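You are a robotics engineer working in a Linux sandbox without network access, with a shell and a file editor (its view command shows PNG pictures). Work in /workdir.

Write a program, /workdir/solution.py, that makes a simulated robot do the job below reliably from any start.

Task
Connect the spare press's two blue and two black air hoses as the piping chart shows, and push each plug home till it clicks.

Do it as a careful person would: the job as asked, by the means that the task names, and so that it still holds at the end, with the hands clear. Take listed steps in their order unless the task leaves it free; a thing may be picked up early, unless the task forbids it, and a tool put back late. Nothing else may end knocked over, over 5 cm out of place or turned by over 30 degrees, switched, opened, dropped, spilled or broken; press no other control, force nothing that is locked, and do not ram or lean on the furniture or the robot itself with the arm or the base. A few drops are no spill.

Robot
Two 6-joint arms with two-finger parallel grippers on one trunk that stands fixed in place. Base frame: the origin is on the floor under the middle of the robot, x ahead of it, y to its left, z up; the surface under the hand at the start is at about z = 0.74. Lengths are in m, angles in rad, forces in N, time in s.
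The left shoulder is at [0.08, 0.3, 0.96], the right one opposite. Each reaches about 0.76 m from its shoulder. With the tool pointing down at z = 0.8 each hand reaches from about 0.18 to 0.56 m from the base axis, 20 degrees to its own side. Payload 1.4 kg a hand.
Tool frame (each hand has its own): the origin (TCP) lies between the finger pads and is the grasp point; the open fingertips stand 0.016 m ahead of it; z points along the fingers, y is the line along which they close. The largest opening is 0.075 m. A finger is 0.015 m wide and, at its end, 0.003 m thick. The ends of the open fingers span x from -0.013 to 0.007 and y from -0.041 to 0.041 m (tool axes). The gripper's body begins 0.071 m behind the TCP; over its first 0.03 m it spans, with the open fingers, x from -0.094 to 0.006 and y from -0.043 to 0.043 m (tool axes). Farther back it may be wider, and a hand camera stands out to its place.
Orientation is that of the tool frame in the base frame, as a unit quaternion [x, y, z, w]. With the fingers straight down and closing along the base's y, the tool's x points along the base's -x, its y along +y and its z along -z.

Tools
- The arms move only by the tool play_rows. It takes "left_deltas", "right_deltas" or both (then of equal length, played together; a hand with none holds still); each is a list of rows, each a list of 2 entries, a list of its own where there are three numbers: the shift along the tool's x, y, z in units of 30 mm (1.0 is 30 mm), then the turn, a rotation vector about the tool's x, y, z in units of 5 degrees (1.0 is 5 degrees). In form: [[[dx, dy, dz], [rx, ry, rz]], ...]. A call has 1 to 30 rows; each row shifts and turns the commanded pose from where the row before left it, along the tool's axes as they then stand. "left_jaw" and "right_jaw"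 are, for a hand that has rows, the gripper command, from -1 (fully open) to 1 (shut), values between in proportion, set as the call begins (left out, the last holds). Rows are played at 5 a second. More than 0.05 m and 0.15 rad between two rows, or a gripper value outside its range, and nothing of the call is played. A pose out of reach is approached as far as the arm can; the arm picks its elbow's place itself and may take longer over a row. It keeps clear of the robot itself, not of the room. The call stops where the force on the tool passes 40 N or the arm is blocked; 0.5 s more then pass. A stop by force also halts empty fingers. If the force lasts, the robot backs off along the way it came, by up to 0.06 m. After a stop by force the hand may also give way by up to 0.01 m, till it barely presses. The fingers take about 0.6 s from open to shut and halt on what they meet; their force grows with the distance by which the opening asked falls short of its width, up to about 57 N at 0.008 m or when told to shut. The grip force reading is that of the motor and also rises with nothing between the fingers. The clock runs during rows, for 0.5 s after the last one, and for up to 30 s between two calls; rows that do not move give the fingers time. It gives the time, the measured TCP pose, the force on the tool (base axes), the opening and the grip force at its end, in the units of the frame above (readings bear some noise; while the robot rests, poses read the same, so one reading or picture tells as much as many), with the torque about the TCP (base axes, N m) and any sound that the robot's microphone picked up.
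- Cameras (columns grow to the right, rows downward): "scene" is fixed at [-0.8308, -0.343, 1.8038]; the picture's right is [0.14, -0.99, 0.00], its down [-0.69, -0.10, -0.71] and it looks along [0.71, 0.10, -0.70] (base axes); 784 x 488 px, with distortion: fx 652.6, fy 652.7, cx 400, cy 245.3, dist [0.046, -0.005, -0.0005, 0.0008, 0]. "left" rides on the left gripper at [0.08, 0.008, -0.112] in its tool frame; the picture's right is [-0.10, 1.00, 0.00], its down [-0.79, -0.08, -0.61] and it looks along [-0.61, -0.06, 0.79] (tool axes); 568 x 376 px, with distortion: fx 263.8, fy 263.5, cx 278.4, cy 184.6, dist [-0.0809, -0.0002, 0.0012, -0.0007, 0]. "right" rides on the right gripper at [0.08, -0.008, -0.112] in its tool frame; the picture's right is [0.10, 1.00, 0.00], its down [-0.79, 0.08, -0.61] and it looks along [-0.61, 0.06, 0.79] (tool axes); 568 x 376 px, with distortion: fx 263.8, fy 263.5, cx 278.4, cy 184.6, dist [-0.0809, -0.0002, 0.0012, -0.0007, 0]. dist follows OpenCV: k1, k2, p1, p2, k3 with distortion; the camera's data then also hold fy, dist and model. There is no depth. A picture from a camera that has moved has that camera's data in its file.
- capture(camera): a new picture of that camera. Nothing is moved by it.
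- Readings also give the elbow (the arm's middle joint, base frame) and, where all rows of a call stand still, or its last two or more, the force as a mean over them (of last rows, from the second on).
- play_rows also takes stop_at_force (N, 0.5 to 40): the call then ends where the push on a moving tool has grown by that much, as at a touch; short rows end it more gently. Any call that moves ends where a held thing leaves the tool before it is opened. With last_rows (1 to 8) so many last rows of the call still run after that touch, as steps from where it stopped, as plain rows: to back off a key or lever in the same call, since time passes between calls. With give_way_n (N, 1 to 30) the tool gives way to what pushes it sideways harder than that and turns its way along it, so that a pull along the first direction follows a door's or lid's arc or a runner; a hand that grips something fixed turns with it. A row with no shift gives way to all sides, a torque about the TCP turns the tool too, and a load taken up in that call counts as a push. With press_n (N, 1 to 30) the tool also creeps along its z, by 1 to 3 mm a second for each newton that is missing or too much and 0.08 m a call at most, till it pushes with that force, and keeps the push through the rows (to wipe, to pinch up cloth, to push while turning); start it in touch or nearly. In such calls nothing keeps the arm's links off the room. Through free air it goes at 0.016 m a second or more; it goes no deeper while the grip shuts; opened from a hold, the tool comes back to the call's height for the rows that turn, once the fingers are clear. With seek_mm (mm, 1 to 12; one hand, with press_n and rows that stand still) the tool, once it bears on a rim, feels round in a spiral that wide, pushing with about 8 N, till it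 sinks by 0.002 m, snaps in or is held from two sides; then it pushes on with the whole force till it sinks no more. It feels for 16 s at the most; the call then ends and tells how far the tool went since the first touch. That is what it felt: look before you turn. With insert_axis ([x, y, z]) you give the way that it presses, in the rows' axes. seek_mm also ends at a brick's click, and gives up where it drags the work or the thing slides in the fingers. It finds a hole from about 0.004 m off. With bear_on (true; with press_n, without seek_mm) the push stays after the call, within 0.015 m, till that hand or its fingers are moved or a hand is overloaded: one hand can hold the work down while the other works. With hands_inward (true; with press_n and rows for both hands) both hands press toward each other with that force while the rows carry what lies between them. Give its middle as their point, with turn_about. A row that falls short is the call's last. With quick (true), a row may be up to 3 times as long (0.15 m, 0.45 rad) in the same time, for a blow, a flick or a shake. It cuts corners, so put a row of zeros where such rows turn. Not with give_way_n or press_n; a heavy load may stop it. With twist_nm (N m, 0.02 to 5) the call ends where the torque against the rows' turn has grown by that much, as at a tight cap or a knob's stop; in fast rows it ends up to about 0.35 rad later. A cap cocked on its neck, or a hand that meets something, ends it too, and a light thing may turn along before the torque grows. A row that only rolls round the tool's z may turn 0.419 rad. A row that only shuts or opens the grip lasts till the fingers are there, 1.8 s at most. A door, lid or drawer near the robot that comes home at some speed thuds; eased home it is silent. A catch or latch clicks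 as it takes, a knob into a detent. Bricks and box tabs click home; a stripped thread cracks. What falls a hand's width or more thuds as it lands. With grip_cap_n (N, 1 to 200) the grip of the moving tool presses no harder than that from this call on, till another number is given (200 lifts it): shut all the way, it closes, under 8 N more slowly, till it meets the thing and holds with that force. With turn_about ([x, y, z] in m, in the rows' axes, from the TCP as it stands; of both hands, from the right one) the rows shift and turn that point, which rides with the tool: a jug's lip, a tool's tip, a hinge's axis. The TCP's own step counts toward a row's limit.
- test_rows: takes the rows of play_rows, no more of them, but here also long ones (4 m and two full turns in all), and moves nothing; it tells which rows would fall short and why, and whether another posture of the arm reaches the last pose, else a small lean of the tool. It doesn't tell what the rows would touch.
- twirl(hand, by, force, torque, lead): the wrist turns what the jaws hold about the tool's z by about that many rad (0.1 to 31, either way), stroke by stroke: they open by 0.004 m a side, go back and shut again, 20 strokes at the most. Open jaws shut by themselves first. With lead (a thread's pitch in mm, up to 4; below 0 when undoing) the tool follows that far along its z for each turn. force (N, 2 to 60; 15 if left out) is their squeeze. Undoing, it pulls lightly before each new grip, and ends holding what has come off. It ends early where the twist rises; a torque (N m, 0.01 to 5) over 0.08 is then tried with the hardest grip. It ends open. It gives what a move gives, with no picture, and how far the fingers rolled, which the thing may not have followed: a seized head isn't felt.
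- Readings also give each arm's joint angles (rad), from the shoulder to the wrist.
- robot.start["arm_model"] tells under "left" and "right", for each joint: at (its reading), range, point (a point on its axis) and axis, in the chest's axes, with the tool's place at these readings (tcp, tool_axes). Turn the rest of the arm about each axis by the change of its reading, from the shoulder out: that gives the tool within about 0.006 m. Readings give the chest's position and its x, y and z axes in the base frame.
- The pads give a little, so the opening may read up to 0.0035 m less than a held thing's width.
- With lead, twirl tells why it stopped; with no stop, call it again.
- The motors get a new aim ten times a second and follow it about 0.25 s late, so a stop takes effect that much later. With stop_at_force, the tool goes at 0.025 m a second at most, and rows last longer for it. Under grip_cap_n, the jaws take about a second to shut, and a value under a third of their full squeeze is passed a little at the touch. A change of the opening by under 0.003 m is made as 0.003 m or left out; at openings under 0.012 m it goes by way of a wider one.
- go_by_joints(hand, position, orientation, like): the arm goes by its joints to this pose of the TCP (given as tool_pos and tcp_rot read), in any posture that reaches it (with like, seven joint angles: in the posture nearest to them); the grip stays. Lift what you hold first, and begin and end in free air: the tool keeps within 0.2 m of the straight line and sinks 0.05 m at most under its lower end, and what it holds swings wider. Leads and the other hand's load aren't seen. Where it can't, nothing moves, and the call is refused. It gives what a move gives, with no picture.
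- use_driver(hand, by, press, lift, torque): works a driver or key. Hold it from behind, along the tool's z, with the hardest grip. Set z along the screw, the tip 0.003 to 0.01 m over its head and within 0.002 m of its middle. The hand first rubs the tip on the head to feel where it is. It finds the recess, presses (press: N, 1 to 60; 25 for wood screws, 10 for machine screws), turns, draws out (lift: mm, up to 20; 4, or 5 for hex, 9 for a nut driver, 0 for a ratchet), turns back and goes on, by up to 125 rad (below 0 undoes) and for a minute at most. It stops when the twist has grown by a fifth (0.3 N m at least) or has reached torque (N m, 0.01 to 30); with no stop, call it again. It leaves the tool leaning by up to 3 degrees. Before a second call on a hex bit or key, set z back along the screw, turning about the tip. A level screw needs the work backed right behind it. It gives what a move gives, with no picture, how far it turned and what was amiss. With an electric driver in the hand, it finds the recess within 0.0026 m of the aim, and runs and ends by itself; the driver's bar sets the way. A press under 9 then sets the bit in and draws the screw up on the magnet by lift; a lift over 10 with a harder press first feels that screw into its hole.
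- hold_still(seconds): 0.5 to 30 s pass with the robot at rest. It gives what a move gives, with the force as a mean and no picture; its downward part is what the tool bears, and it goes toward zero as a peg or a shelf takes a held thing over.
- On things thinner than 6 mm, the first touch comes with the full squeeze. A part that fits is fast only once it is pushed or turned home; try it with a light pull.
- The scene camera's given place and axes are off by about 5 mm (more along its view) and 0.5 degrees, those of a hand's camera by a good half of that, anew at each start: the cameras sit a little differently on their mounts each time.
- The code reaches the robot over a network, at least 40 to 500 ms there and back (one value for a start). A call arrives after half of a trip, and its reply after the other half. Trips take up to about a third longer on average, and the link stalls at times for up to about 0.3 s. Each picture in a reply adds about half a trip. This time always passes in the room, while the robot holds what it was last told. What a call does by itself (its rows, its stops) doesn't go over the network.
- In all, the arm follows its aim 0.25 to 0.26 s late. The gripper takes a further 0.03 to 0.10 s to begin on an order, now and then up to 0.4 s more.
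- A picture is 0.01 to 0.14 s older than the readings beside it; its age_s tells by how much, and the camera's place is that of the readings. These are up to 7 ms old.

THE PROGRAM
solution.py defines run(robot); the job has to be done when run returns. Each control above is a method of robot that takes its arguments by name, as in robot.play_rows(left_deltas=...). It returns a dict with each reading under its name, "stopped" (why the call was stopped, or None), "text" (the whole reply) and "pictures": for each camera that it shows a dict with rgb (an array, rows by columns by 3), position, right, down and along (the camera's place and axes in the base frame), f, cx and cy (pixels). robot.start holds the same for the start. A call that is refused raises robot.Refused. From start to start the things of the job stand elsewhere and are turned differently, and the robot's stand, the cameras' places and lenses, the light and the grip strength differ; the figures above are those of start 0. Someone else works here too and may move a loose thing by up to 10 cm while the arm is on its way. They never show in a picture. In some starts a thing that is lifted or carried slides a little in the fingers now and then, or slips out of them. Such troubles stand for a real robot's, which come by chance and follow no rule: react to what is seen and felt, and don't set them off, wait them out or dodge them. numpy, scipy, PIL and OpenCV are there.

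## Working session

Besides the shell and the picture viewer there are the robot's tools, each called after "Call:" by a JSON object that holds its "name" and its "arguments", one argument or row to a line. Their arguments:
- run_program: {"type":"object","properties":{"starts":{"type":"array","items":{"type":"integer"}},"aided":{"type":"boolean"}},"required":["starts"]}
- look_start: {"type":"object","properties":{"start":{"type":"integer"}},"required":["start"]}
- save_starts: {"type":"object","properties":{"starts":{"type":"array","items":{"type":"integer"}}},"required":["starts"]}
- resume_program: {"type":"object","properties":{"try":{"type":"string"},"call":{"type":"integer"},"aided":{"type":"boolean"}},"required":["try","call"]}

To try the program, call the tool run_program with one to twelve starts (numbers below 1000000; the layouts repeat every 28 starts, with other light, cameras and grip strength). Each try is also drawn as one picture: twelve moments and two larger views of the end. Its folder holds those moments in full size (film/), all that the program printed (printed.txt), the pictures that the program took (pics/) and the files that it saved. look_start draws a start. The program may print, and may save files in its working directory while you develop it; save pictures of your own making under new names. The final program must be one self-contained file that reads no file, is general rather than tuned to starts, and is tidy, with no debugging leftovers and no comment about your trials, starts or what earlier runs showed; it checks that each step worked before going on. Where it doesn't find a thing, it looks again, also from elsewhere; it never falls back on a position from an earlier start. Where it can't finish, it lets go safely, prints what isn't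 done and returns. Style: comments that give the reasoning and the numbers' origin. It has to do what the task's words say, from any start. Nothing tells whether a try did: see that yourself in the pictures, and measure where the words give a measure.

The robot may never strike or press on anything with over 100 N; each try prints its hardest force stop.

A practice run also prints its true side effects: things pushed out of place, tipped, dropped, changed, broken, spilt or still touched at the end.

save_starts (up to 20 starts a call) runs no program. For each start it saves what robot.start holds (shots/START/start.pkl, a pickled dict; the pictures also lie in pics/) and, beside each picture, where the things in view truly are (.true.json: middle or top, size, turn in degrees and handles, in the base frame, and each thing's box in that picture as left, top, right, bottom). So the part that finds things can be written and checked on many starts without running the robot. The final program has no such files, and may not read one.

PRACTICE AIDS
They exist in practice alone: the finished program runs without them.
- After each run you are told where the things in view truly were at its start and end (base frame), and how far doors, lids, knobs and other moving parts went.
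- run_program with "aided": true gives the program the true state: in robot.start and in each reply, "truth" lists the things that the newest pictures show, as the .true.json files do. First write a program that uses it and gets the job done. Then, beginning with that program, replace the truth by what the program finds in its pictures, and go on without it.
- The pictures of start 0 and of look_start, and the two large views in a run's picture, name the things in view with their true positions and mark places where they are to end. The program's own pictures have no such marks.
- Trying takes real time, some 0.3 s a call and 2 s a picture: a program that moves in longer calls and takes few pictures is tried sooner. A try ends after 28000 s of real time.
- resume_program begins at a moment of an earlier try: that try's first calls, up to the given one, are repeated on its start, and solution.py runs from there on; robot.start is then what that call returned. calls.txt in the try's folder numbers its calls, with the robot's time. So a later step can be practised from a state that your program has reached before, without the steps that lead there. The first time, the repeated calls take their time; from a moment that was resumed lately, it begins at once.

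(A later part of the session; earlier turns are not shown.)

```bash
cd /workdir && cat src/60_plan.py src/40_arm.py
```

```text
# ---------------------------------------------------------------- planning holds

HOME = 0.01  # how deep the nose goes into a port
SEAT_PITCHES = np.array([12, 6, 18, 24, 0]) * DEG  # the best first
HOVER = 0.06  # from so high above its grip the camera sees a plug clear of the fingers
SPREAD = 0.08  # how far apart the plugs of a hose are laid
PULL = 0.19  # how far a plug is drawn to bring its hose out from under the press
REGRIP = 3.0  # the cost of one more grip; a finger that has to land on another hose costs about 1.5
DRAGGING = 4.0  # carried by a plug, a loose hose drags its other end along, and there is no telling where that lands


def grip_frame(place, heading, flip, pitch, roll=0.0):
    """The tool's frame round a lying plug, with the fingertips on the table. With flip, the hand faces its hose.

    The fingers hold well back, or their slanting edges would meet the fitting before the plug is home.
    """
    behind = 3 * MM - 0.01 * pitch if flip else 0.013 - 0.006 * max(pitch, 0)
    p = place - behind * level(np.asarray(heading))
    p[..., 2] = TABLE + FINGERTIP * np.cos(pitch) + FINGER_BACK * np.abs(np.sin(pitch))
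    return frame(attitude(heading + flip * np.pi, pitch, roll), p)


def usual_hold(flip, pitch):
    """A plug's frame in tool axes after such a grip."""
    place = np.array([0, 0, LYING_Z])
    return inverse(grip_frame(place, 0.0, flip, pitch)) @ frame(np.eye(3), place)


def drag_way(start, goal):
    """Tool frames from one grip on the table to another, just high enough to pass over hoses."""
    count = int(np.linalg.norm((goal - start)[:3, 3]) / 0.02) + 2
    way = np.array([between(start, goal, share) for share in np.linspace(0, 1, count)])
    way[:, :3, 3] = np.linspace(start[:3, 3], goal[:3, 3], count) + 0.025 * UP
    return way


def port_frame(port, depth):
    """A plug's frame in the press's, with its tip that far inside the port."""
    return frame(spin(2, np.pi / 2), mouth(port) + np.multiply.outer(np.asarray(depth) - TIP, [0, 1, 0]))


def shows_plug(shot, port, colour):
    """Whether the picture shows a plug of that colour home in the port; None if it doesn't show the place."""
    if shot.view is None:
        return None
    home, eye = port_frame(port, HOME), shot.view[:3, 3]
    collar = apply(home, patch((-15, -12.5, -10), (-2.5, 0, 2.5))) + unit((eye - home[:3, 3]) * [1, 0, 1]) * 5 * MM
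    uv = shot.project(collar, shot.view)
    if (not shot.shows(uv).all() or np.linalg.norm(eye - home[:3, 3]) > 0.42 or hidden_by(PRESS_BOXES, collar, eye, 2 * MM).any()
            or hidden_by(PLATFORM[None], apply(shot.pose @ inverse(shot.view), collar), shot.pose[:3, 3], 0.01).any()):
        return None
    # At an empty port neither figure passes 0.3.
    return sample(shot.maps[colour], uv).mean() > 0.3 and fit_plug(shot, colour, shot.view, home, PINCHED, (2, 1.5))[1] > 0.3


def seat_room(bench, hand, port, pitch):
    """The hand's clearance while it seats a plug; below 0 if it can't."""
    held = usual_hold(0, pitch)
    poses = bench.press @ port_frame(port, [-0.005, 0]) @ inverse(held)
    q = bench.arms[hand].angles(poses[-1])
    if joint_room(q) < 0.06:
        return -1
    aim = q + jacobian(hand, q, held[:3, 3]).T @ bench.press[:3, 1] * 22 / STIFFNESS
    return bench.clearance(hand, poses, 0.014, port).min() if joint_room(aim + [0, 0, 0.15, 0, 0, 0]) > 0.03 else -1


def seaters(bench, port):
    """The hands and pitches that can seat a plug in the port, each with a cost."""
    ways = {}
    for hand in SIDE:
        # Far from the shoulder and across its line, the wrist gives more under the push.
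        offset = apply(inverse(bench.press), arm_base(hand)) - mouth(port)
        awkward = 3 * max(np.hypot(*offset[:2]) - 0.42, 0) + 0.4 * abs(offset[0] / np.hypot(*offset[:2]))
        for i, pitch in enumerate(SEAT_PITCHES):
            room = seat_room(bench, hand, port, pitch)
            if room > 0.001:
                plug = bench.press @ port_frame(port, 0)
                blind = behind_platform(plug, plug @ inverse(usual_hold(0, pitch)) @ bench.arms[hand].mount)
                ways[hand, pitch] = awkward + 0.1 * i + tightness(room) + 0.7 * blind
    return ways


def tightness(room):
    """A cost for coming that near to a fixture. The platform's place is known to about 5 mm."""
    return np.where(room > 0.001, 1.5 * rescale(room, 0.016, 0) ** 2, np.inf)


def strain(q, slack):
    """A cost for joints that come within slack of their ends. Nearly stretched, the arm also sags and follows badly."""
    elbow = np.nan_to_num(q[..., 2])
    return np.where(elbow > 0.8, rescale(joint_room(q), slack, 0.05) + 2 * rescale(elbow, 1.2, 0.8), np.inf)


class Grip:
    """A way to take a plug."""

    def __init__(self, plug, hand, flip, pitch, roll):
        self.plug, self.hand, self.flip, self.pitch, self.roll = plug, hand, flip, pitch, roll
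        self.tilt = 0.0  # added to the pitch for a plug that doesn't lie level

    def frame(self, pose, aside=0.0):
        return grip_frame(apply(pose, (0, aside, 0)), heading_of(pose[:3, 0]), self.flip, self.pitch + self.tilt, self.roll)


def grips_for(bench, plug):
    """Every way to take the plug that keeps the hand clear, with its cost."""
    opening, aside = plug.faces[0] - plug.faces[1], np.mean(plug.faces)
    for hand in SIDE:
        for flip in (0, 1):
            grips = [Grip(plug, hand, flip, pitch, roll) for pitch in (*SEAT_PITCHES, -10 * DEG)
                     for roll in (0.0, -10 * DEG, 10 * DEG)]
            poses = np.array([grip.frame(plug.pose, aside) for grip in grips])
            room = np.minimum(*(bench.clearance(hand, shifted(poses, z * UP), opening) for z in (0, HOVER)))
            for grip, pose, cost in zip(grips, poses, tightness(room) + strain(bench.arms[hand].angles(poses), 0.25)):
                camera = pose @ bench.arms[hand].mount
                if np.isfinite(cost) and not behind_platform(plug.pose, shifted(camera, (HOVER - 0.01) * UP)):
                    yield grip, (cost + np.interp(plug.crowding, (0, 0.75, 2), (0, 1.1, 9)) + 3 * abs(grip.roll) + abs(grip.pitch - SEAT_PITCHES[0])
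                                 + 3 * (1 - plug.score) + 0.7 * behind_platform(plug.pose, camera) + bench.failures(grip))


class Spots:
    """Places and headings at which a plug may be laid down, each with a cost. anchor holds the hose's other end."""

    def __init__(self, bench, anchor=None):
        self.bench, self.anchor = bench, anchor
        u, v, turn = (a.ravel() for a in np.meshgrid(np.arange(-0.52, 0.53, 0.04), np.arange(-0.28, 0.17, 0.04),
                                                     np.arange(-180, 180, 15) * DEG))
        frames = bench.press @ frame(spin(2, turn + np.pi / 2), np.c_[u, v, np.full(len(u), LYING_Z - TABLE)])
        # A loose hose lands as a narrow V about the spot, within some 30 mm of where it is meant to.
        wide = 1 if anchor else 2
        around, leg = patch((-35, 0, 35), wide * np.arange(-30, 31, 15)), patch((-70, -115, -160, -205), wide * np.arange(-20, 21, 20))
        table = np.maximum(bench.ground['table'], 0.6 * (1 - bench.ground['seen']))
        filled = cv2.morphologyEx(table, cv2.MORPH_CLOSE, np.ones((9, 9)))  # as it would be without hoses
        hoses, off = np.minimum(6 * blur(rescale(filled - table, 0.15, 0.6), 8), 1), 1 - blur(filled, 4)
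        cost = np.zeros(len(u))
        for points, crossing, lost in ((around, 10, 8), (leg, 3, 5)):  # the costs of finding a hose and no room there
            X = points @ np.swapaxes(frames[:, :3, :3], 1, 2) + frames[:, None, :3, 3]
            cost += (crossing * hoses[cells_of(X)] + lost * np.maximum(off[cells_of(X)], rescale(bench.room(X), 0.03, 0))).mean(1)
            if anchor is None:  # what hangs over the table's edge stays there
                cost += lost * off[cells_of(X)].max(1)
        if anchor is not None:  # its bend has to stay about in front of that port
            bend_at = apply(bench.press, mouth(anchor) - [0, LEG, 0])
            cost += 40 * (np.linalg.norm(frames[:, :3, 3] - LEG * frames[:, :3, 0] - bend_at, axis=1) - 0.06).clip(0)
        keep = np.argsort(cost)[:2500]
        self.frames, self.cost, self.u, self.v, self.turn = frames[keep], cost[keep], u[keep], v[keep], turn[keep]
        self.known = {}

    def reach(self, hand, flip, pitch, sway=0.0, point=(0, 0, 0)):
        """The cost of having the hand round that point of each spot's frame, if it is turned by up to sway."""
        if (hand, flip, pitch, sway, point) not in self.known:
            costs, places = [], self.frames[:, :3, 3] + self.frames[:, :3, :3] @ point
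            for turn in {-sway, sway}:
                poses = grip_frame(places, heading_of(self.frames[:, :3, 0]) + turn, flip, pitch)
                costs.append(tightness(self.bench.clearance(hand, poses, 0.03) - 0.015)
                             + strain(self.bench.arms[hand].angles(poses), 0.4))
            self.known[hand, flip, pitch, sway, point] = np.max(costs, axis=0)
        return self.known[hand, flip, pitch, sway, point]

    def staging(self, port):
        """The cost of each spot as the one from which a plug is taken to the port."""
        side = np.sign(PORT_U[port])
        hands = {hand for hand, _ in seaters(self.bench, port)} or set(SIDE)
        cost = self.cost + np.min([self.reach(hand, 0, SEAT_PITCHES[0], 25 * DEG) for hand in hands], axis=0)
        if self.anchor is not None:
            return cost
        cost = cost + 0.4 * np.abs(self.turn) + 3 * np.abs(self.v + 0.06) + 5 * np.abs(side * self.u - 0.36)
        return np.where((side * (self.u - PORT_U[port]) > 0.09) & (np.abs(self.turn) < 46 * DEG), cost, np.inf)

    def best(self, grip, port):
        """Where to lay a plug held so, on its way to the port: a frame, and the cost with all further grips."""
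        point = (-grip.plug.back, 0 if self.anchor else -grip.plug.side * SPREAD / 2, 0)
        final, here = self.staging(port), self.reach(grip.hand, grip.flip, grip.pitch, 0, point)
        # Failing a staging spot, any spot will do from which another grip reaches one.
        again = (0 if self.anchor else -WAIST, 0, 0)
        onward = [self.cost + self.reach(hand, flip, SEAT_PITCHES[0], 25 * DEG, again) + REGRIP
                  + (self.reach(hand, flip, SEAT_PITCHES[0], 0, again) + final).min() for hand in SIDE for flip in (0, 1)]
        total, held = here + np.min([final, *onward], axis=0), self.frames @ frame(np.eye(3), point)
        if self.anchor is not None:
            span = np.linalg.norm(held[:, :3, 3] - apply(self.bench.press, mouth(self.anchor)), axis=1)
            total[span > 0.03 + 0.85 * grip.plug.slack] = np.inf
            if grip.plug.back:
                order = np.argsort(total)
                total[order[40:]] = np.inf
                for i in order[:40]:
                    way = drag_way(grip.frame(grip.plug.pose), grip.frame(held[i]))
                    total[i] += tightness(self.bench.clearance(grip.hand, way, 0.006).min())
        return held[total.argmin()], total.min() + REGRIP


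# ---------------------------------------------------------------- moving an arm
# Measured by pushing: each joint is a spring between its aim and its angle (N m / rad), and
# friction leaves it short of the aim by about DEAD_BAND (rad).

STIFFNESS = np.array([80, 80, 80, 10, 10, 10.0])
DEAD_BAND = np.array([5, 14, 12, 12, 12, 12]) * 1e-3
WIDEST, SHUT = 0.075, 0.0
SHORT = 'the arm fell short'


def droop(q):
    """What shoulder and elbow bend, unread, under the hand: 0.05 rad per metre of lever, fitted to pictures."""
    fore = np.hypot(*FOREARM) * np.sin(q[..., 1] + q[..., 2] - np.arctan2(FOREARM[1], FOREARM[0]))
    return 0.05 * (fore[..., None] * [0, 1, 1, 0, 0, 0] + UPPER_ARM * np.sin(q[..., 1:2]) * [0, 1, 0, 0, 0, 0])


def nodded(pose, point, way, angles):
    """The frame, tipped by each angle about one of its points, so that the way ahead dips or rises."""
    pivot = frame(spin(2, heading_of(way)), apply(pose, point))
    return pivot @ frame(spin(1, np.array(angles, float)), np.zeros(3)) @ inverse(pivot) @ pose


class Setback(Exception):
    """A step did not work out; the job goes on from a fresh look."""


class Arm:
    """One arm. Frames given to it are true ones: it allows for what its joint readings are off by."""

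    def __init__(self, robot, hand):
        self.robot, self.hand = robot, hand
        self.error = np.zeros(9)  # what each joint is off by, and the tool's place in the first posture
        self.lag = np.array([-DEAD_BAND, DEAD_BAND])  # aim less angle, after turning either way
        self.aim, self.aim_known = None, False  # the commanded frame, and whether that is beyond doubt
        self.snaps, self.pops, self.shot = 0, 0, None  # plugs were heard to snap in and to pop out
        self.held = None  # the frame of what the fingers hold, in tool axes
        self.read(robot.start)
        self.first = self.q
        self.given_mount = inverse(tool_frame(hand, self.q)) @ camera_frame(robot.start['pictures'][hand])
        self.mount = self.given_mount

    def read(self, reply):
        q, s = reply[f'{self.hand}_joint angles'], SIDE[self.hand]
        q = np.array([-s * q[0], q[1], q[3], q[4], s * (q[5] - np.pi / 2), s * q[6]])
        # The tool's place is given more finely than the angles.
        rest = reply[f'{self.hand}_tool_pos'] - tool_frame(self.hand, q)[:3, 3]
        self.q = q + np.linalg.pinv(jacobian(self.hand, q), rcond=0.05) @ rest
        self.opening = reply[f'{self.hand}_width']
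        self.force = np.array(reply[f'{self.hand}_force'])
        heard = ' '.join(line for line in reply['text'].split('\n') if line.startswith('heard'))
        self.snaps += 'snap' in heard or 'click' in heard
        self.pops += 'pop' in heard

    def shift(self, error):
        """However the joints are off, the readings are true to millimetres where the hand starts."""
        bent = self.first + droop(self.first) + error[:6]
        return (tool_frame(self.hand, self.first) - tool_frame(self.hand, bent))[:3, 3] + error[6:]

    def pose_with(self, error):
        return shifted(tool_frame(self.hand, self.q + droop(self.q) + error[:6]), self.shift(error))

    @property
    def pose(self):
        return self.pose_with(self.error)

    def angles(self, poses):
        """What the joints read at these true frames; NaN where out of reach."""
        q = joints_for(self.hand, shifted(np.asarray(poses), -self.shift(self.error)))
        return q - droop(q) - self.error[:6]

    def look(self):
        picture = self.robot.capture(camera=self.hand)['pictures'][self.hand]
        shot = Shot(picture, self.pose @ self.mount, self.opening)
        shot.mask_hand(self.mount)
        shot.maps, self.shot = materials(shot), shot
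        return shot

    def take_hold(self):
        """Makes the commanded frame known again, by commanding the present one."""
        here = tool_frame(self.hand, self.q)
        try:
            self.read(self.robot.go_by_joints(hand=self.hand, position=here[:3, 3].tolist(),
                                              orientation=Rotation.from_matrix(here[:3, :3]).as_quat().tolist()))
            self.aim, self.aim_known = here, True
        except self.robot.Refused:  # it is tried again before the next move
            self.aim = here if self.aim is None else self.aim

    def play(self, aims, step, opening=None, pause=0):
        """Commands the joint angles in turn, step metres a row. Returns why it was stopped, or None."""
        goals = [tool_frame(self.hand, q) for q in aims]
        jaw = {} if opening is None else {f'{self.hand}_jaw': float(1 - 2 * opening / WIDEST)}
        while True:
            if not self.aim_known:
                self.take_hold()
            frames = [self.aim]
            for goal in goals:
                whole = untwist(inverse(frames[-1]) @ goal)
                count = int(max(np.linalg.norm(whole[3:]) / step, np.linalg.norm(whole[:3]) / min(5 * step, 0.14))) + 1
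                frames += list(frames[-1] @ twist(whole * np.arange(1, count + 1)[:, None] / count))
            frames, goals = frames[:31] + frames[-1:] * pause, frames[31:]
            rows = [untwist(inverse(before) @ after) for before, after in zip(frames, frames[1:])]
            rows = [[(row[3:] / 0.03).tolist(), (row[:3] / (5 * DEG)).tolist()] for row in rows]
            try:
                reply = self.robot.play_rows(**{f'{self.hand}_deltas': rows}, **jaw)
            except self.robot.Refused as why:
                raise Setback(str(why)) from why
            self.read(reply)
            self.aim, stopped = frames[-1], reply['stopped'] or (SHORT if 'short by' in reply['text'] else None)
            if stopped:
                self.aim, self.aim_known = None, False
            if reply['stopped'] or not goals:
                return stopped

    def grip(self, opening):
        self.play([], 0, opening, pause=5)

    def joints(self, poses):
        q = self.angles(poses)
        if np.isnan(q).any():
            raise Setback('a pose is out of reach')
        return np.clip(q, JOINT_LOW - [0, 0, 0.1, 0, 0, 0] + 0.035, JOINT_HIGH - 0.035)

    def lead(self, turn):
        """What to add to the aims, so that joints turning so get there. Idle ones are held mid-band."""
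        return self.lag.mean(0) + np.clip(turn / 0.0015, -1, 1) * (self.lag[1] - self.lag[0]) / 2

    def give(self, force, point=(0, 0, 0)):
        """How far the joints' springs give under that force (a vector, N) at a point of the tool."""
        return force @ jacobian(self.hand, self.q, point) / STIFFNESS

    def follow(self, poses, step=0.02, opening=None, free=True, down=0.0):
        """Moves through the frames, bearing down with that force. With free, nothing is touched, and the lag is learnt."""
        goals = self.joints(poses)
        turns = np.diff(np.vstack([self.q, goals]), axis=0)
        aims = goals + self.lead(turns) + self.give(-down * UP)
        stopped = self.play(aims, step, opening)
        if stopped == SHORT:  # maybe only on the way
            stopped = self.play(aims[-1:], step)
            if stopped in (None, SHORT) and np.linalg.norm(self.pose[:3, 3] - poses[-1][:3, 3]) < (0.012 if free else 0.03):
                return
        if stopped:
            raise Setback(stopped)
        if free and (np.abs(aims[-1] - self.q) > 4.5 * DEAD_BAND).any():  # more than friction accounts for
            self.aim_known = False
            return
        for j in np.flatnonzero((np.abs(turns[-1]) > 0.0015) & free):
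            way = int(turns[-1, j] > 0)
            seen = np.clip(aims[-1, j] - self.q[j], -3.5 * DEAD_BAND[j], 3.5 * DEAD_BAND[j])
            self.lag[way, j] += 0.7 * (seen - self.lag[way, j])
            band = np.clip(self.lag[1, j] - self.lag[0, j], DEAD_BAND[j], 4.5 * DEAD_BAND[j])
            self.lag[1 - way, j] = self.lag[way, j] + (-band if way else band)

    def settle(self, goal, within=MM, point=(0, 0, 0), tries=4):
        """Closes in on the frame till the given point of the tool is there."""
        for _ in range(tries):
            miss = untwist(inverse(self.pose) @ goal)[:3]
            if np.linalg.norm(apply(self.pose, point) - apply(goal, point)) < within and np.abs(miss).max() < 0.02:
                return
            self.follow([goal], 0.012)

    def push(self, line, point, force, nods=(0,)):
        """Pushes with that force (a vector, N) at a point of the tool, keeping the attitude of the frame line.

        The aim is the frame on the line that the tool has got to, plus what the springs give under
        the force. Pressing by the robot's own control would fold the soft wrist instead. While it
        pushes, the tool tips up or down about the point by each of the nods in turn.
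        """
        way = unit(force * [1, 1, 0])
        goal = shifted(line, way * (way @ (apply(self.pose, point) - apply(line, point)) + 2 * MM))
        goals = nodded(goal, point, way, nods)
        q, give = self.joints(goals[~np.isnan(self.angles(goals)).any(1) | (np.array(nods) == 0)]), self.give(force, point)
        aims = list(q + give)
        # A call that ends 0.1 m short of its aim counts as blocked and drops the push, so it ends with less.
        beyond = np.linalg.norm((tool_frame(self.hand, aims[-1]) - tool_frame(self.hand, self.q))[:3, 3])
        if beyond > 0.08:
            aims += aims[-1:] * 3 + [q[-1] + give * 0.08 / beyond]
        return self.play(aims, 0.016)

    def relax(self):
        """Takes the push off, without moving."""
        self.play([self.q + self.lag.mean(0)], 0.025)
```

```bash
cd /workdir && cat dev/b.sh dev/s.sh dev/v.sh; cat dev/hook.py; sh dev/b.sh 058 2>&1 | cut -c1-200 | head -120
```

```text
# b.sh NNN: only the grips with trouble, for all runs of a batch
for r in /workdir/runs/$1_*; do n=$(basename $r); echo "$n: $(sh /workdir/dev/s.sh $n | grep -c take) grips"; sh /workdir/dev/s.sh $n | uniq -f1 | grep -a '!!\|DRAG\|low\|thud\|pop\|PULL' | cut -c1-220; grep -a "SLID\|stopped in" $r/log.txt | cut -c1-90; done
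# s.sh RUN [from [to]]: one line for each grip
awk -F'[][]' -v a=${2:-0} -v b=${3:-99999} '$2>=a && $2<=b' /workdir/runs/$1/log.txt | grep -a "\] take\|\] lay\|\] seat\|SETBACK\|PINCH\|heard\|shoved" | sed "s/openings.*//; s/\['run.*//; s/\['[a-z_]*', .*//; s/ flip 0//; s/ roll 0//; s/ pitch / p/; s/ crowd / c/; s/SETBACK/!!/; s/(False,)/low/; s/(True,)//; s/ *> \['heard: \([a-z]*\).*/ \1/; s/ moved.*//; s/the plug //" | awk '/take|shoved/{printf "\n%s",$0;next}{sub(/^\[[0-9]*\] */,"");printf " | %s",$0}'; echo
# v.sh RUN [from [to]]: short view of a log
awk -F'[][]' -v a=${2:-0} -v b=${3:-99999} '$2>=a && $2<=b' /workdir/runs/$1/log.txt | grep -v "  fed\|choose\|  tip\|heard: snap" | sed 's/ w 0.01.*crowd/ crowd/; s/openings.*//' | cut -c1-${W:-190}


# ================= development only
import pickle as _pk, traceback as _tb, time as _time, sys as _sys
np.set_printoptions(precision=4,suppress=True,linewidth=200)
LOG=[];NOW={'n':0,'truth':None};_OUT=open('log.txt','w')
def say(*a): print('[%d]'%NOW['n'],*[np.round(x,4) if isinstance(x,(float,np.floating)) else x for x in a],file=_OUT,flush=True)
class Tap:
    def __init__(s,r): s._r=r;s.start=r.start;s.Refused=r.Refused
    def __getattr__(s,k):
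        f=getattr(s._r,k)
        def g(**a):
            r=f(**a);NOW['n']+=1
            if k=='capture': NOW['truth']=r.get('truth');NOW['pic']=r['pictures'][a['camera']]
            else:
                x=[l for l in r['text'].split('\n') if not l.startswith(('left_','right_','chest','time','stops so')) and 'allow a turn' not in l and 'was blocked' not in l]
                if x: say('   >',[l[:150] for l in x])
            return r
        return g
_look=Arm.look
def _logged(arm):
    sh=_look(arm);b=NOW['bench']
    LOG.append(dict(n=NOW['n'],hand=arm.hand,pic={k:v for k,v in NOW['pic'].items() if k!='rgb'},png=cv2.imencode('.png',NOW['pic']['rgb'])[1],pose=sh.pose,view=None,opening=sh.opening,mount=arm.mount,q=arm.q,error=arm.error,place=b.place,truth=NOW['truth'],tool=arm.pose,plugged=set(b.plugged),held=arm.held))
    return sh
Arm.look=_logged
def _wrap(cls,name,before=None,after=None):
    f=getattr(cls,name)
    def g(s,*a,**k):
        if before: before(s,*a,**k)
        r=f(s,*a,**k)
        if after: after(s,r,*a,**k)
        return r
    setattr(cls,name,g)
def _b(s,r,*a,**k): NOW['bench']=s
_wrap(Bench,'__init__',after=_b)
def _b(s,r,*a,**k): LOG[-1].update(pose=r.pose,view=r.view,place=s.place)
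_wrap(Bench,'look',after=_b)
def _dir(t):
    y=(t['yaw']-90)*DEG;s=np.sin(t['tilt']*DEG);d=np.array([np.cos(y)*s,np.sin(y)*s,-np.cos(t['tilt']*DEG)]);return d*np.sign(d@NOW['bench'].press[:3,1])
def uvh(T): b=NOW['bench'];u,v,z=apply(inverse(b.press),T[:3,3])*1e3;return '(%d,%d,%d)'%(u,v,wrap(heading_of(T[:3,0])-b.place[2]-np.pi/2)/DEG)
def loose(): return ' '.join(p.colour[2]+uvh(p.pose)+'%.1f'%p.crowding for p in NOW['bench'].loose)
def true_plug(c):
    T=[t for t in NOW['truth'] or [] if 'plug' in t['name']]
    return min(T,key=lambda t:np.linalg.norm(t['centre']-c)) if T else None
def true_press():
    T=[t for t in NOW['truth'] or [] if t['name']=='spare press']
    return frame(spin(2,T[0]['yaw']*DEG),[*T[0]['centre'][:2],.74]) if T else None
def _b(s,r,port,*a,**k):
    t=true_plug((s.arm.pose@s.arm.held)[:3,3]);P=true_press();x=''
    if t and P is not None: x=' true %s dir %s press %s'%(((apply(inverse(P),t['centre']+.02*_dir(t))-mouth(port))*1e3).round(1),(_dir(t)@P[:3,:3]/DEG)[::2].round(),(P[:2,3]*1e3).round())
    say('  tip',(r[0]*1e3).round(1),((inverse(r[1])@s.arm.pose@s.arm.held)[:3,0]/DEG)[::2].round(),'' if LOG[-1]['view'] is not None else 'NOVIEW',x)
_wrap(Handling,'depth',after=_b)
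def _a(s,*a): g=s.grip;say('take',g.plug.colour,uvh(g.plug.pose),g.hand,'flip',g.flip,'pitch %d roll %d'%(round(g.pitch/DEG),round(g.roll/DEG)),'crowd %.2f'%g.plug.crowding)
_a0=_a
def _b(s,r,*a):
    a=s.arm;t=true_plug((a.pose@a.held)[:3,3])
    say(' held',(a.held[:3,3]*1e3).round(1),'tilt %.1f'%(np.arcsin((a.pose@a.held)[2,0])/DEG),'true',t and (t['tilt']-90,t['centre'][2]),'w',a.opening,'crowd %.2f'%s.grip.plug.crowding,'gt %.0f'%(s.grip.tilt/DEG))
_wrap(Handling,'take',_a,_b)
_wrap(Handling,'pinch',lambda s:(_a0(s),say('  PINCH',s.grip.plug.back)),lambda s,r:say('  w',s.arm.opening))
_wrap(Handling,'lay',lambda s,spot,*a,**k:say('lay',uvh(spot),a))
_wrap(Handling,'drag',lambda s,spot:say('lay',uvh(spot),'DRAG'),lambda s,r,spot:say('  dragged to',uvh(s.arm.pose)))
_wrap(Handling,'draw_out',lambda s,spot,n:say('lay',uvh(spot),'PULL',n))
_wrap(Handling,'seat',lambda s,port:say('seat',port))
_wrap(Handling,'touch_down',after=lambda s,r,goal:(not r or abs(s.arm.pose[2,3]-goal[2,3])>.003) and say('  touch',r,((s.arm.pose[:3,3]-goal[:3,3])*1e3).round(1)))
def _a(s,*a): s._h=s.arm.held
def _b(s,r,*a):
    if s._h is not s.arm.held: say('  SLID',(untwist(inverse(s._h)@s.arm.held)/np.repeat([DEG,MM],3)).round(1))
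_wrap(Handling,'check_hold',_a,_b)
def _b(s,r,line,point,force,*a,**k): NOW['F']=np.linalg.norm(force[:2]);NOW.setdefault('pushes',[]).append('%.0f:%.1f%s'%(NOW['F'],1e3*unit(force*[1,1,0])@(apply(s.pose,point)-apply(line,point)),('/%.0f'%(1e3*(apply(s.pose,point)-apply(line,point))[2]))+('B' if r else '')+'^%.1f'%force[2]))
_wrap(Arm,'push',after=_b)
_wrap(Arm,'relax',lambda s:NOW.get('pushes') and say('  pushes',*NOW.pop('pushes')))
_wrap(Job,'scan',after=lambda s,r,*a,**k:say('scan',loose()))
MOVES=[]
_play=Arm.play
def _p(s,aims,*a,**k):
    q=s.q;fr=_sys._getframe(1);r=_play(s,aims,*a,**k)
    if len(aims): MOVES.append(dict(n=NOW['n'],hand=s.hand,q0=q,aims=np.array(aims),q1=s.q,r=r,by=fr.f_code.co_name,free=fr.f_locals.get('free'),held=s.held is not None,lag=s.lag.copy(),goals=fr.f_locals.get('goals')))
    return r
Arm.play=_p
def save(): _pk.dump(MOVES,open('moves.pkl','wb'));_pk.dump(LOG,open('log.pkl','wb'))
VERB=False
def _b(s,r,poses,*a,**k):
    if VERB: say('    follow',((s.pose[:3,3]-poses[-1][:3,3])*1e3).round(1),'dq',((s.q-s.joints(poses)[-1])*1e3).round(),'turn',((s.joints(poses)[-1]-s._q)*1e3).round(),'lag',(s.lag*1e3).round().ravel().astype(int))
def _a(s,*a,**k): s._q=s.q
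_wrap(Arm,'follow',_a,_b)
def _b(s,r,t,sense,d,port=None):
    b=s.bench;P=true_press();say('shoved',port,d*sense,'F',NOW.get('F'),'moved',(untwist(inverse(b.chart)@b.press)/np.repeat([DEG,MM],3))[2:5].round(1),'err',None if P is None else ((b.press-P)[:2,3]*1e3).round(1),'room',[round(1e3*max(seat_room(b,h,p,SEAT_PITCHES[1]) for h in SIDE)) for p in PORT_U])
_wrap(Job,'shove',after=_b)
_wrap(Job,'room_wanted',after=lambda s,r:say('room wanted',r))
_si=Setback.__init__
def _b(s,why): _si(s,why);say('SETBACK',why,[f.name for f in _tb.extract_stack()[-7:-1] if f.name!='g'],'openings',[a.opening for a in NOW['bench'].arms.values()])
Setback.__init__=_b
def _b(s,r,plugs,port,*a): say('choose',port,a,'of',len(plugs),'bend',s.bench.trace(r[0].plug)[1],'back',r[0].plug.back)
_wrap(Job,'choose',after=_b)
def _b(s,r,line,way): a=s.arm;t=apply(a.held,(TIP,0,0));say('  fed',((apply(a.pose,t)-apply(line,t))@s.bench.press[:3,:3]*1e3).round(1))
_wrap(Handling,'feed',after=_b)
def run(robot):
    robot=Tap(robot);j=Job(robot);t0=_time.process_time()
    try: j.work();j.finish()
    except Exception: _tb.print_exc(file=_sys.stdout,limit=-3)
    b=j.bench;print('cpu %d'%(_time.process_time()-t0),'moves',sum(j.moves.values()),'shift',(untwist(inverse(b.chart)@b.press)/np.repeat([DEG,MM],3))[2:5].round());save()
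print=lambda *a,_p=print,**k: None if str(a[0]).startswith('Setback:') else _p(*a,**k)
MOST_SETBACKS=8
058_start56: 18 grips
[117] take blue (-343,-62,-26) right p12 c0.73 | !! the fingers hold no plug, or more than one 
[162] take blue (-331,-44,-11) right p6 c0.62 | seat LEFT A | !! sits badly in the fingers  | lay (-400,-200,75) low
[271] take blue (-479,-59,61) left p24 c1.09 | !! does not show in the fingers  | lay (-520,-120,59) low
[343] take blue (-533,-114,53) left p24 c0.22 | seat LEFT A | !! a pose is out of reach  | lay (-520,-120,59) low
[401] take blue (-512,-115,65) left p24 c0.10 | seat LEFT A | !! sits badly in the fingers  | lay (-520,-119,59) low
[723]   SLID [ 0.   0.   0.   0.5 -0.   0.6]
058_start57: 23 grips
[555] take black (402,-258,-59) left p12 c0.41 | PINCH 0.17 | lay (402,-153,15)  | !! a pose is out of reach  | lay (359,-39,-59) low
[714] take black (248,-120,-42) left p12 c0.91 | seat 4 | !! does not go into port 4  | lay (319,-39,-45) low
[809] take black (266,-85,-38) left p12 c0.61 | seat 4 | !! sits badly in the fingers  | lay (279,-39,-29) low
[892] take black (242,-80,-30) left p12 c0.79 | seat 4 | !! does not go into port 4  | lay (279,-39,-29) low
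[983] take black (241,-79,-28) left p6 c0.78 | seat 4 | !! does not go into port 4  | lay (279,-40,-29) low
[1334] take blue (344,-46,-35) left p12 c0.15 | seat RIGHT A | !! does not go into port RIGHT A  | lay (359,-79,-45) low
[1589] take black (157,-128,-41) left p18 c0.64 | PINCH 0.068 | pop | lay (294,-257,-75) DRAG | !! a plug was heard to pop out 
[1683] take black (162,-127,-71) left p24 c0.62 | PINCH 0.068 | lay (359,-187,0)  | pop | pop | !! a plug was heard to pop out 
058_start58: 14 grips
058_start59: 14 grips
[94] take blue (290,-229,-136) right p12 c0.13 | PINCH 0.17 | lay (-440,-209,0)  | !! a pose is out of reach  | lay (319,-280,-135) low
[526]   SLID [ 0.   0.   0.  -0.5  0.  -0.5]
058_start61: 13 grips
[91] take blue (365,-235,-161) right p12 c0.40 | PINCH 0.17 | lay (-400,-209,0)  | !! a pose is out of reach  | lay (359,-280,-135) low
[255] take blue (-347,-167,58) right p12 c0.93 | seat 1 | !! does not go into port 1  | lay (-400,-200,75) low
058_start62: 23 grips
[403] take black (505,-207,51) right flip 1 p12 c0.05 | PINCH 0.17 | !! the hose is not where it was 
058_start63: 15 grips
[206] take black (352,-121,-59) right p12 c0.96 | seat 4 | !! does not go into port 4  | lay (0,-159,45) low
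[526] take blue (500,-153,7) right p12 c0.15 | PINCH 0.17 | lay (-171,-171,45)  | !! a pose is out of reach  | lay (439,-160,0) low
[582] take blue (406,-183,69) right p12 c0.14 | PINCH 0.17 | lay (-206,-202,75)  | !! a pose is out of reach  | lay (399,-160,14) low
[635] take blue (388,-158,20) right p12 c0.26 | PINCH 0.17 | lay (-206,-202,75)  | !! a pose is out of reach  | lay (399,-160,14) low
[685] take blue (442,-178,-55) right p12 c0.10 | PINCH 0.17 | lay (-171,-171,45)  | !! a pose is out of reach  | lay (439,-159,-29) low
[754] take blue (429,-158,-11) right p12 c0.15 | PINCH 0.17 | lay (-206,-202,75)  | !! a pose is out of reach  | lay (439,-159,-14) low
[808] take blue (465,-194,-46) right p12 c0.53 | PINCH 0.17 | lay (-171,-171,45)  | !! a pose is out of reach  | lay (439,-160,-29) low
[872] take blue (438,-139,-46) right p12 c0.03 | PINCH 0.164 | lay (-171,-201,75)  | !! a pose is out of reach  | lay (479,-119,-45) low
058_start65: 12 grips
058_start69: 18 grips
[832] shoved None -0.0227 F 19.2066 | !! a plug has come out 
[876] !! no plug can be taken 
058_start74: 20 grips
[36] take blue (265,-124,-144) right p18 c0.97 | lay (280,39,-90) PULL 0.19
[333] take blue (-361,-145,49) right p12 c1.07 | seat 1 | !! sits badly in the fingers  | lay (-280,-120,45) low
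[759] take black (226,-106,-20) right p0 c0.05 | seat 4 | !! the arm fell short  | lay (279,-79,-29) low
[818] take black (265,-87,-24) right p0 c0.01 | seat 4 | !! the arm fell short  | lay (279,-79,-29) low
[881] take black (269,-85,-25) right p0 c0.00 | seat 4 | !! the arm fell short  | lay (279,-79,-29) low
[940] take black (270,-83,-27) right p0 c0.03 | seat 4 | !! the arm fell short  | lay (279,-79,-29) low
[998] take black (243,-144,-12) right p0 c0.00 | PINCH 0.068 | lay (334,-177,-74) DRAG
[1039] take black (291,-109,-37) right p0 c0.00 | seat 4 | !! the arm fell short  | lay (319,-79,-45) low
[1096] take black (295,-89,-33) right p0 c0.00 | seat 4 | !! the arm fell short  | lay (319,-79,-45) low
[1154] take black (296,-88,-33) right p0 c0.01 | seat 4 | !! the arm fell short  | lay (319,-79,-45) low
```

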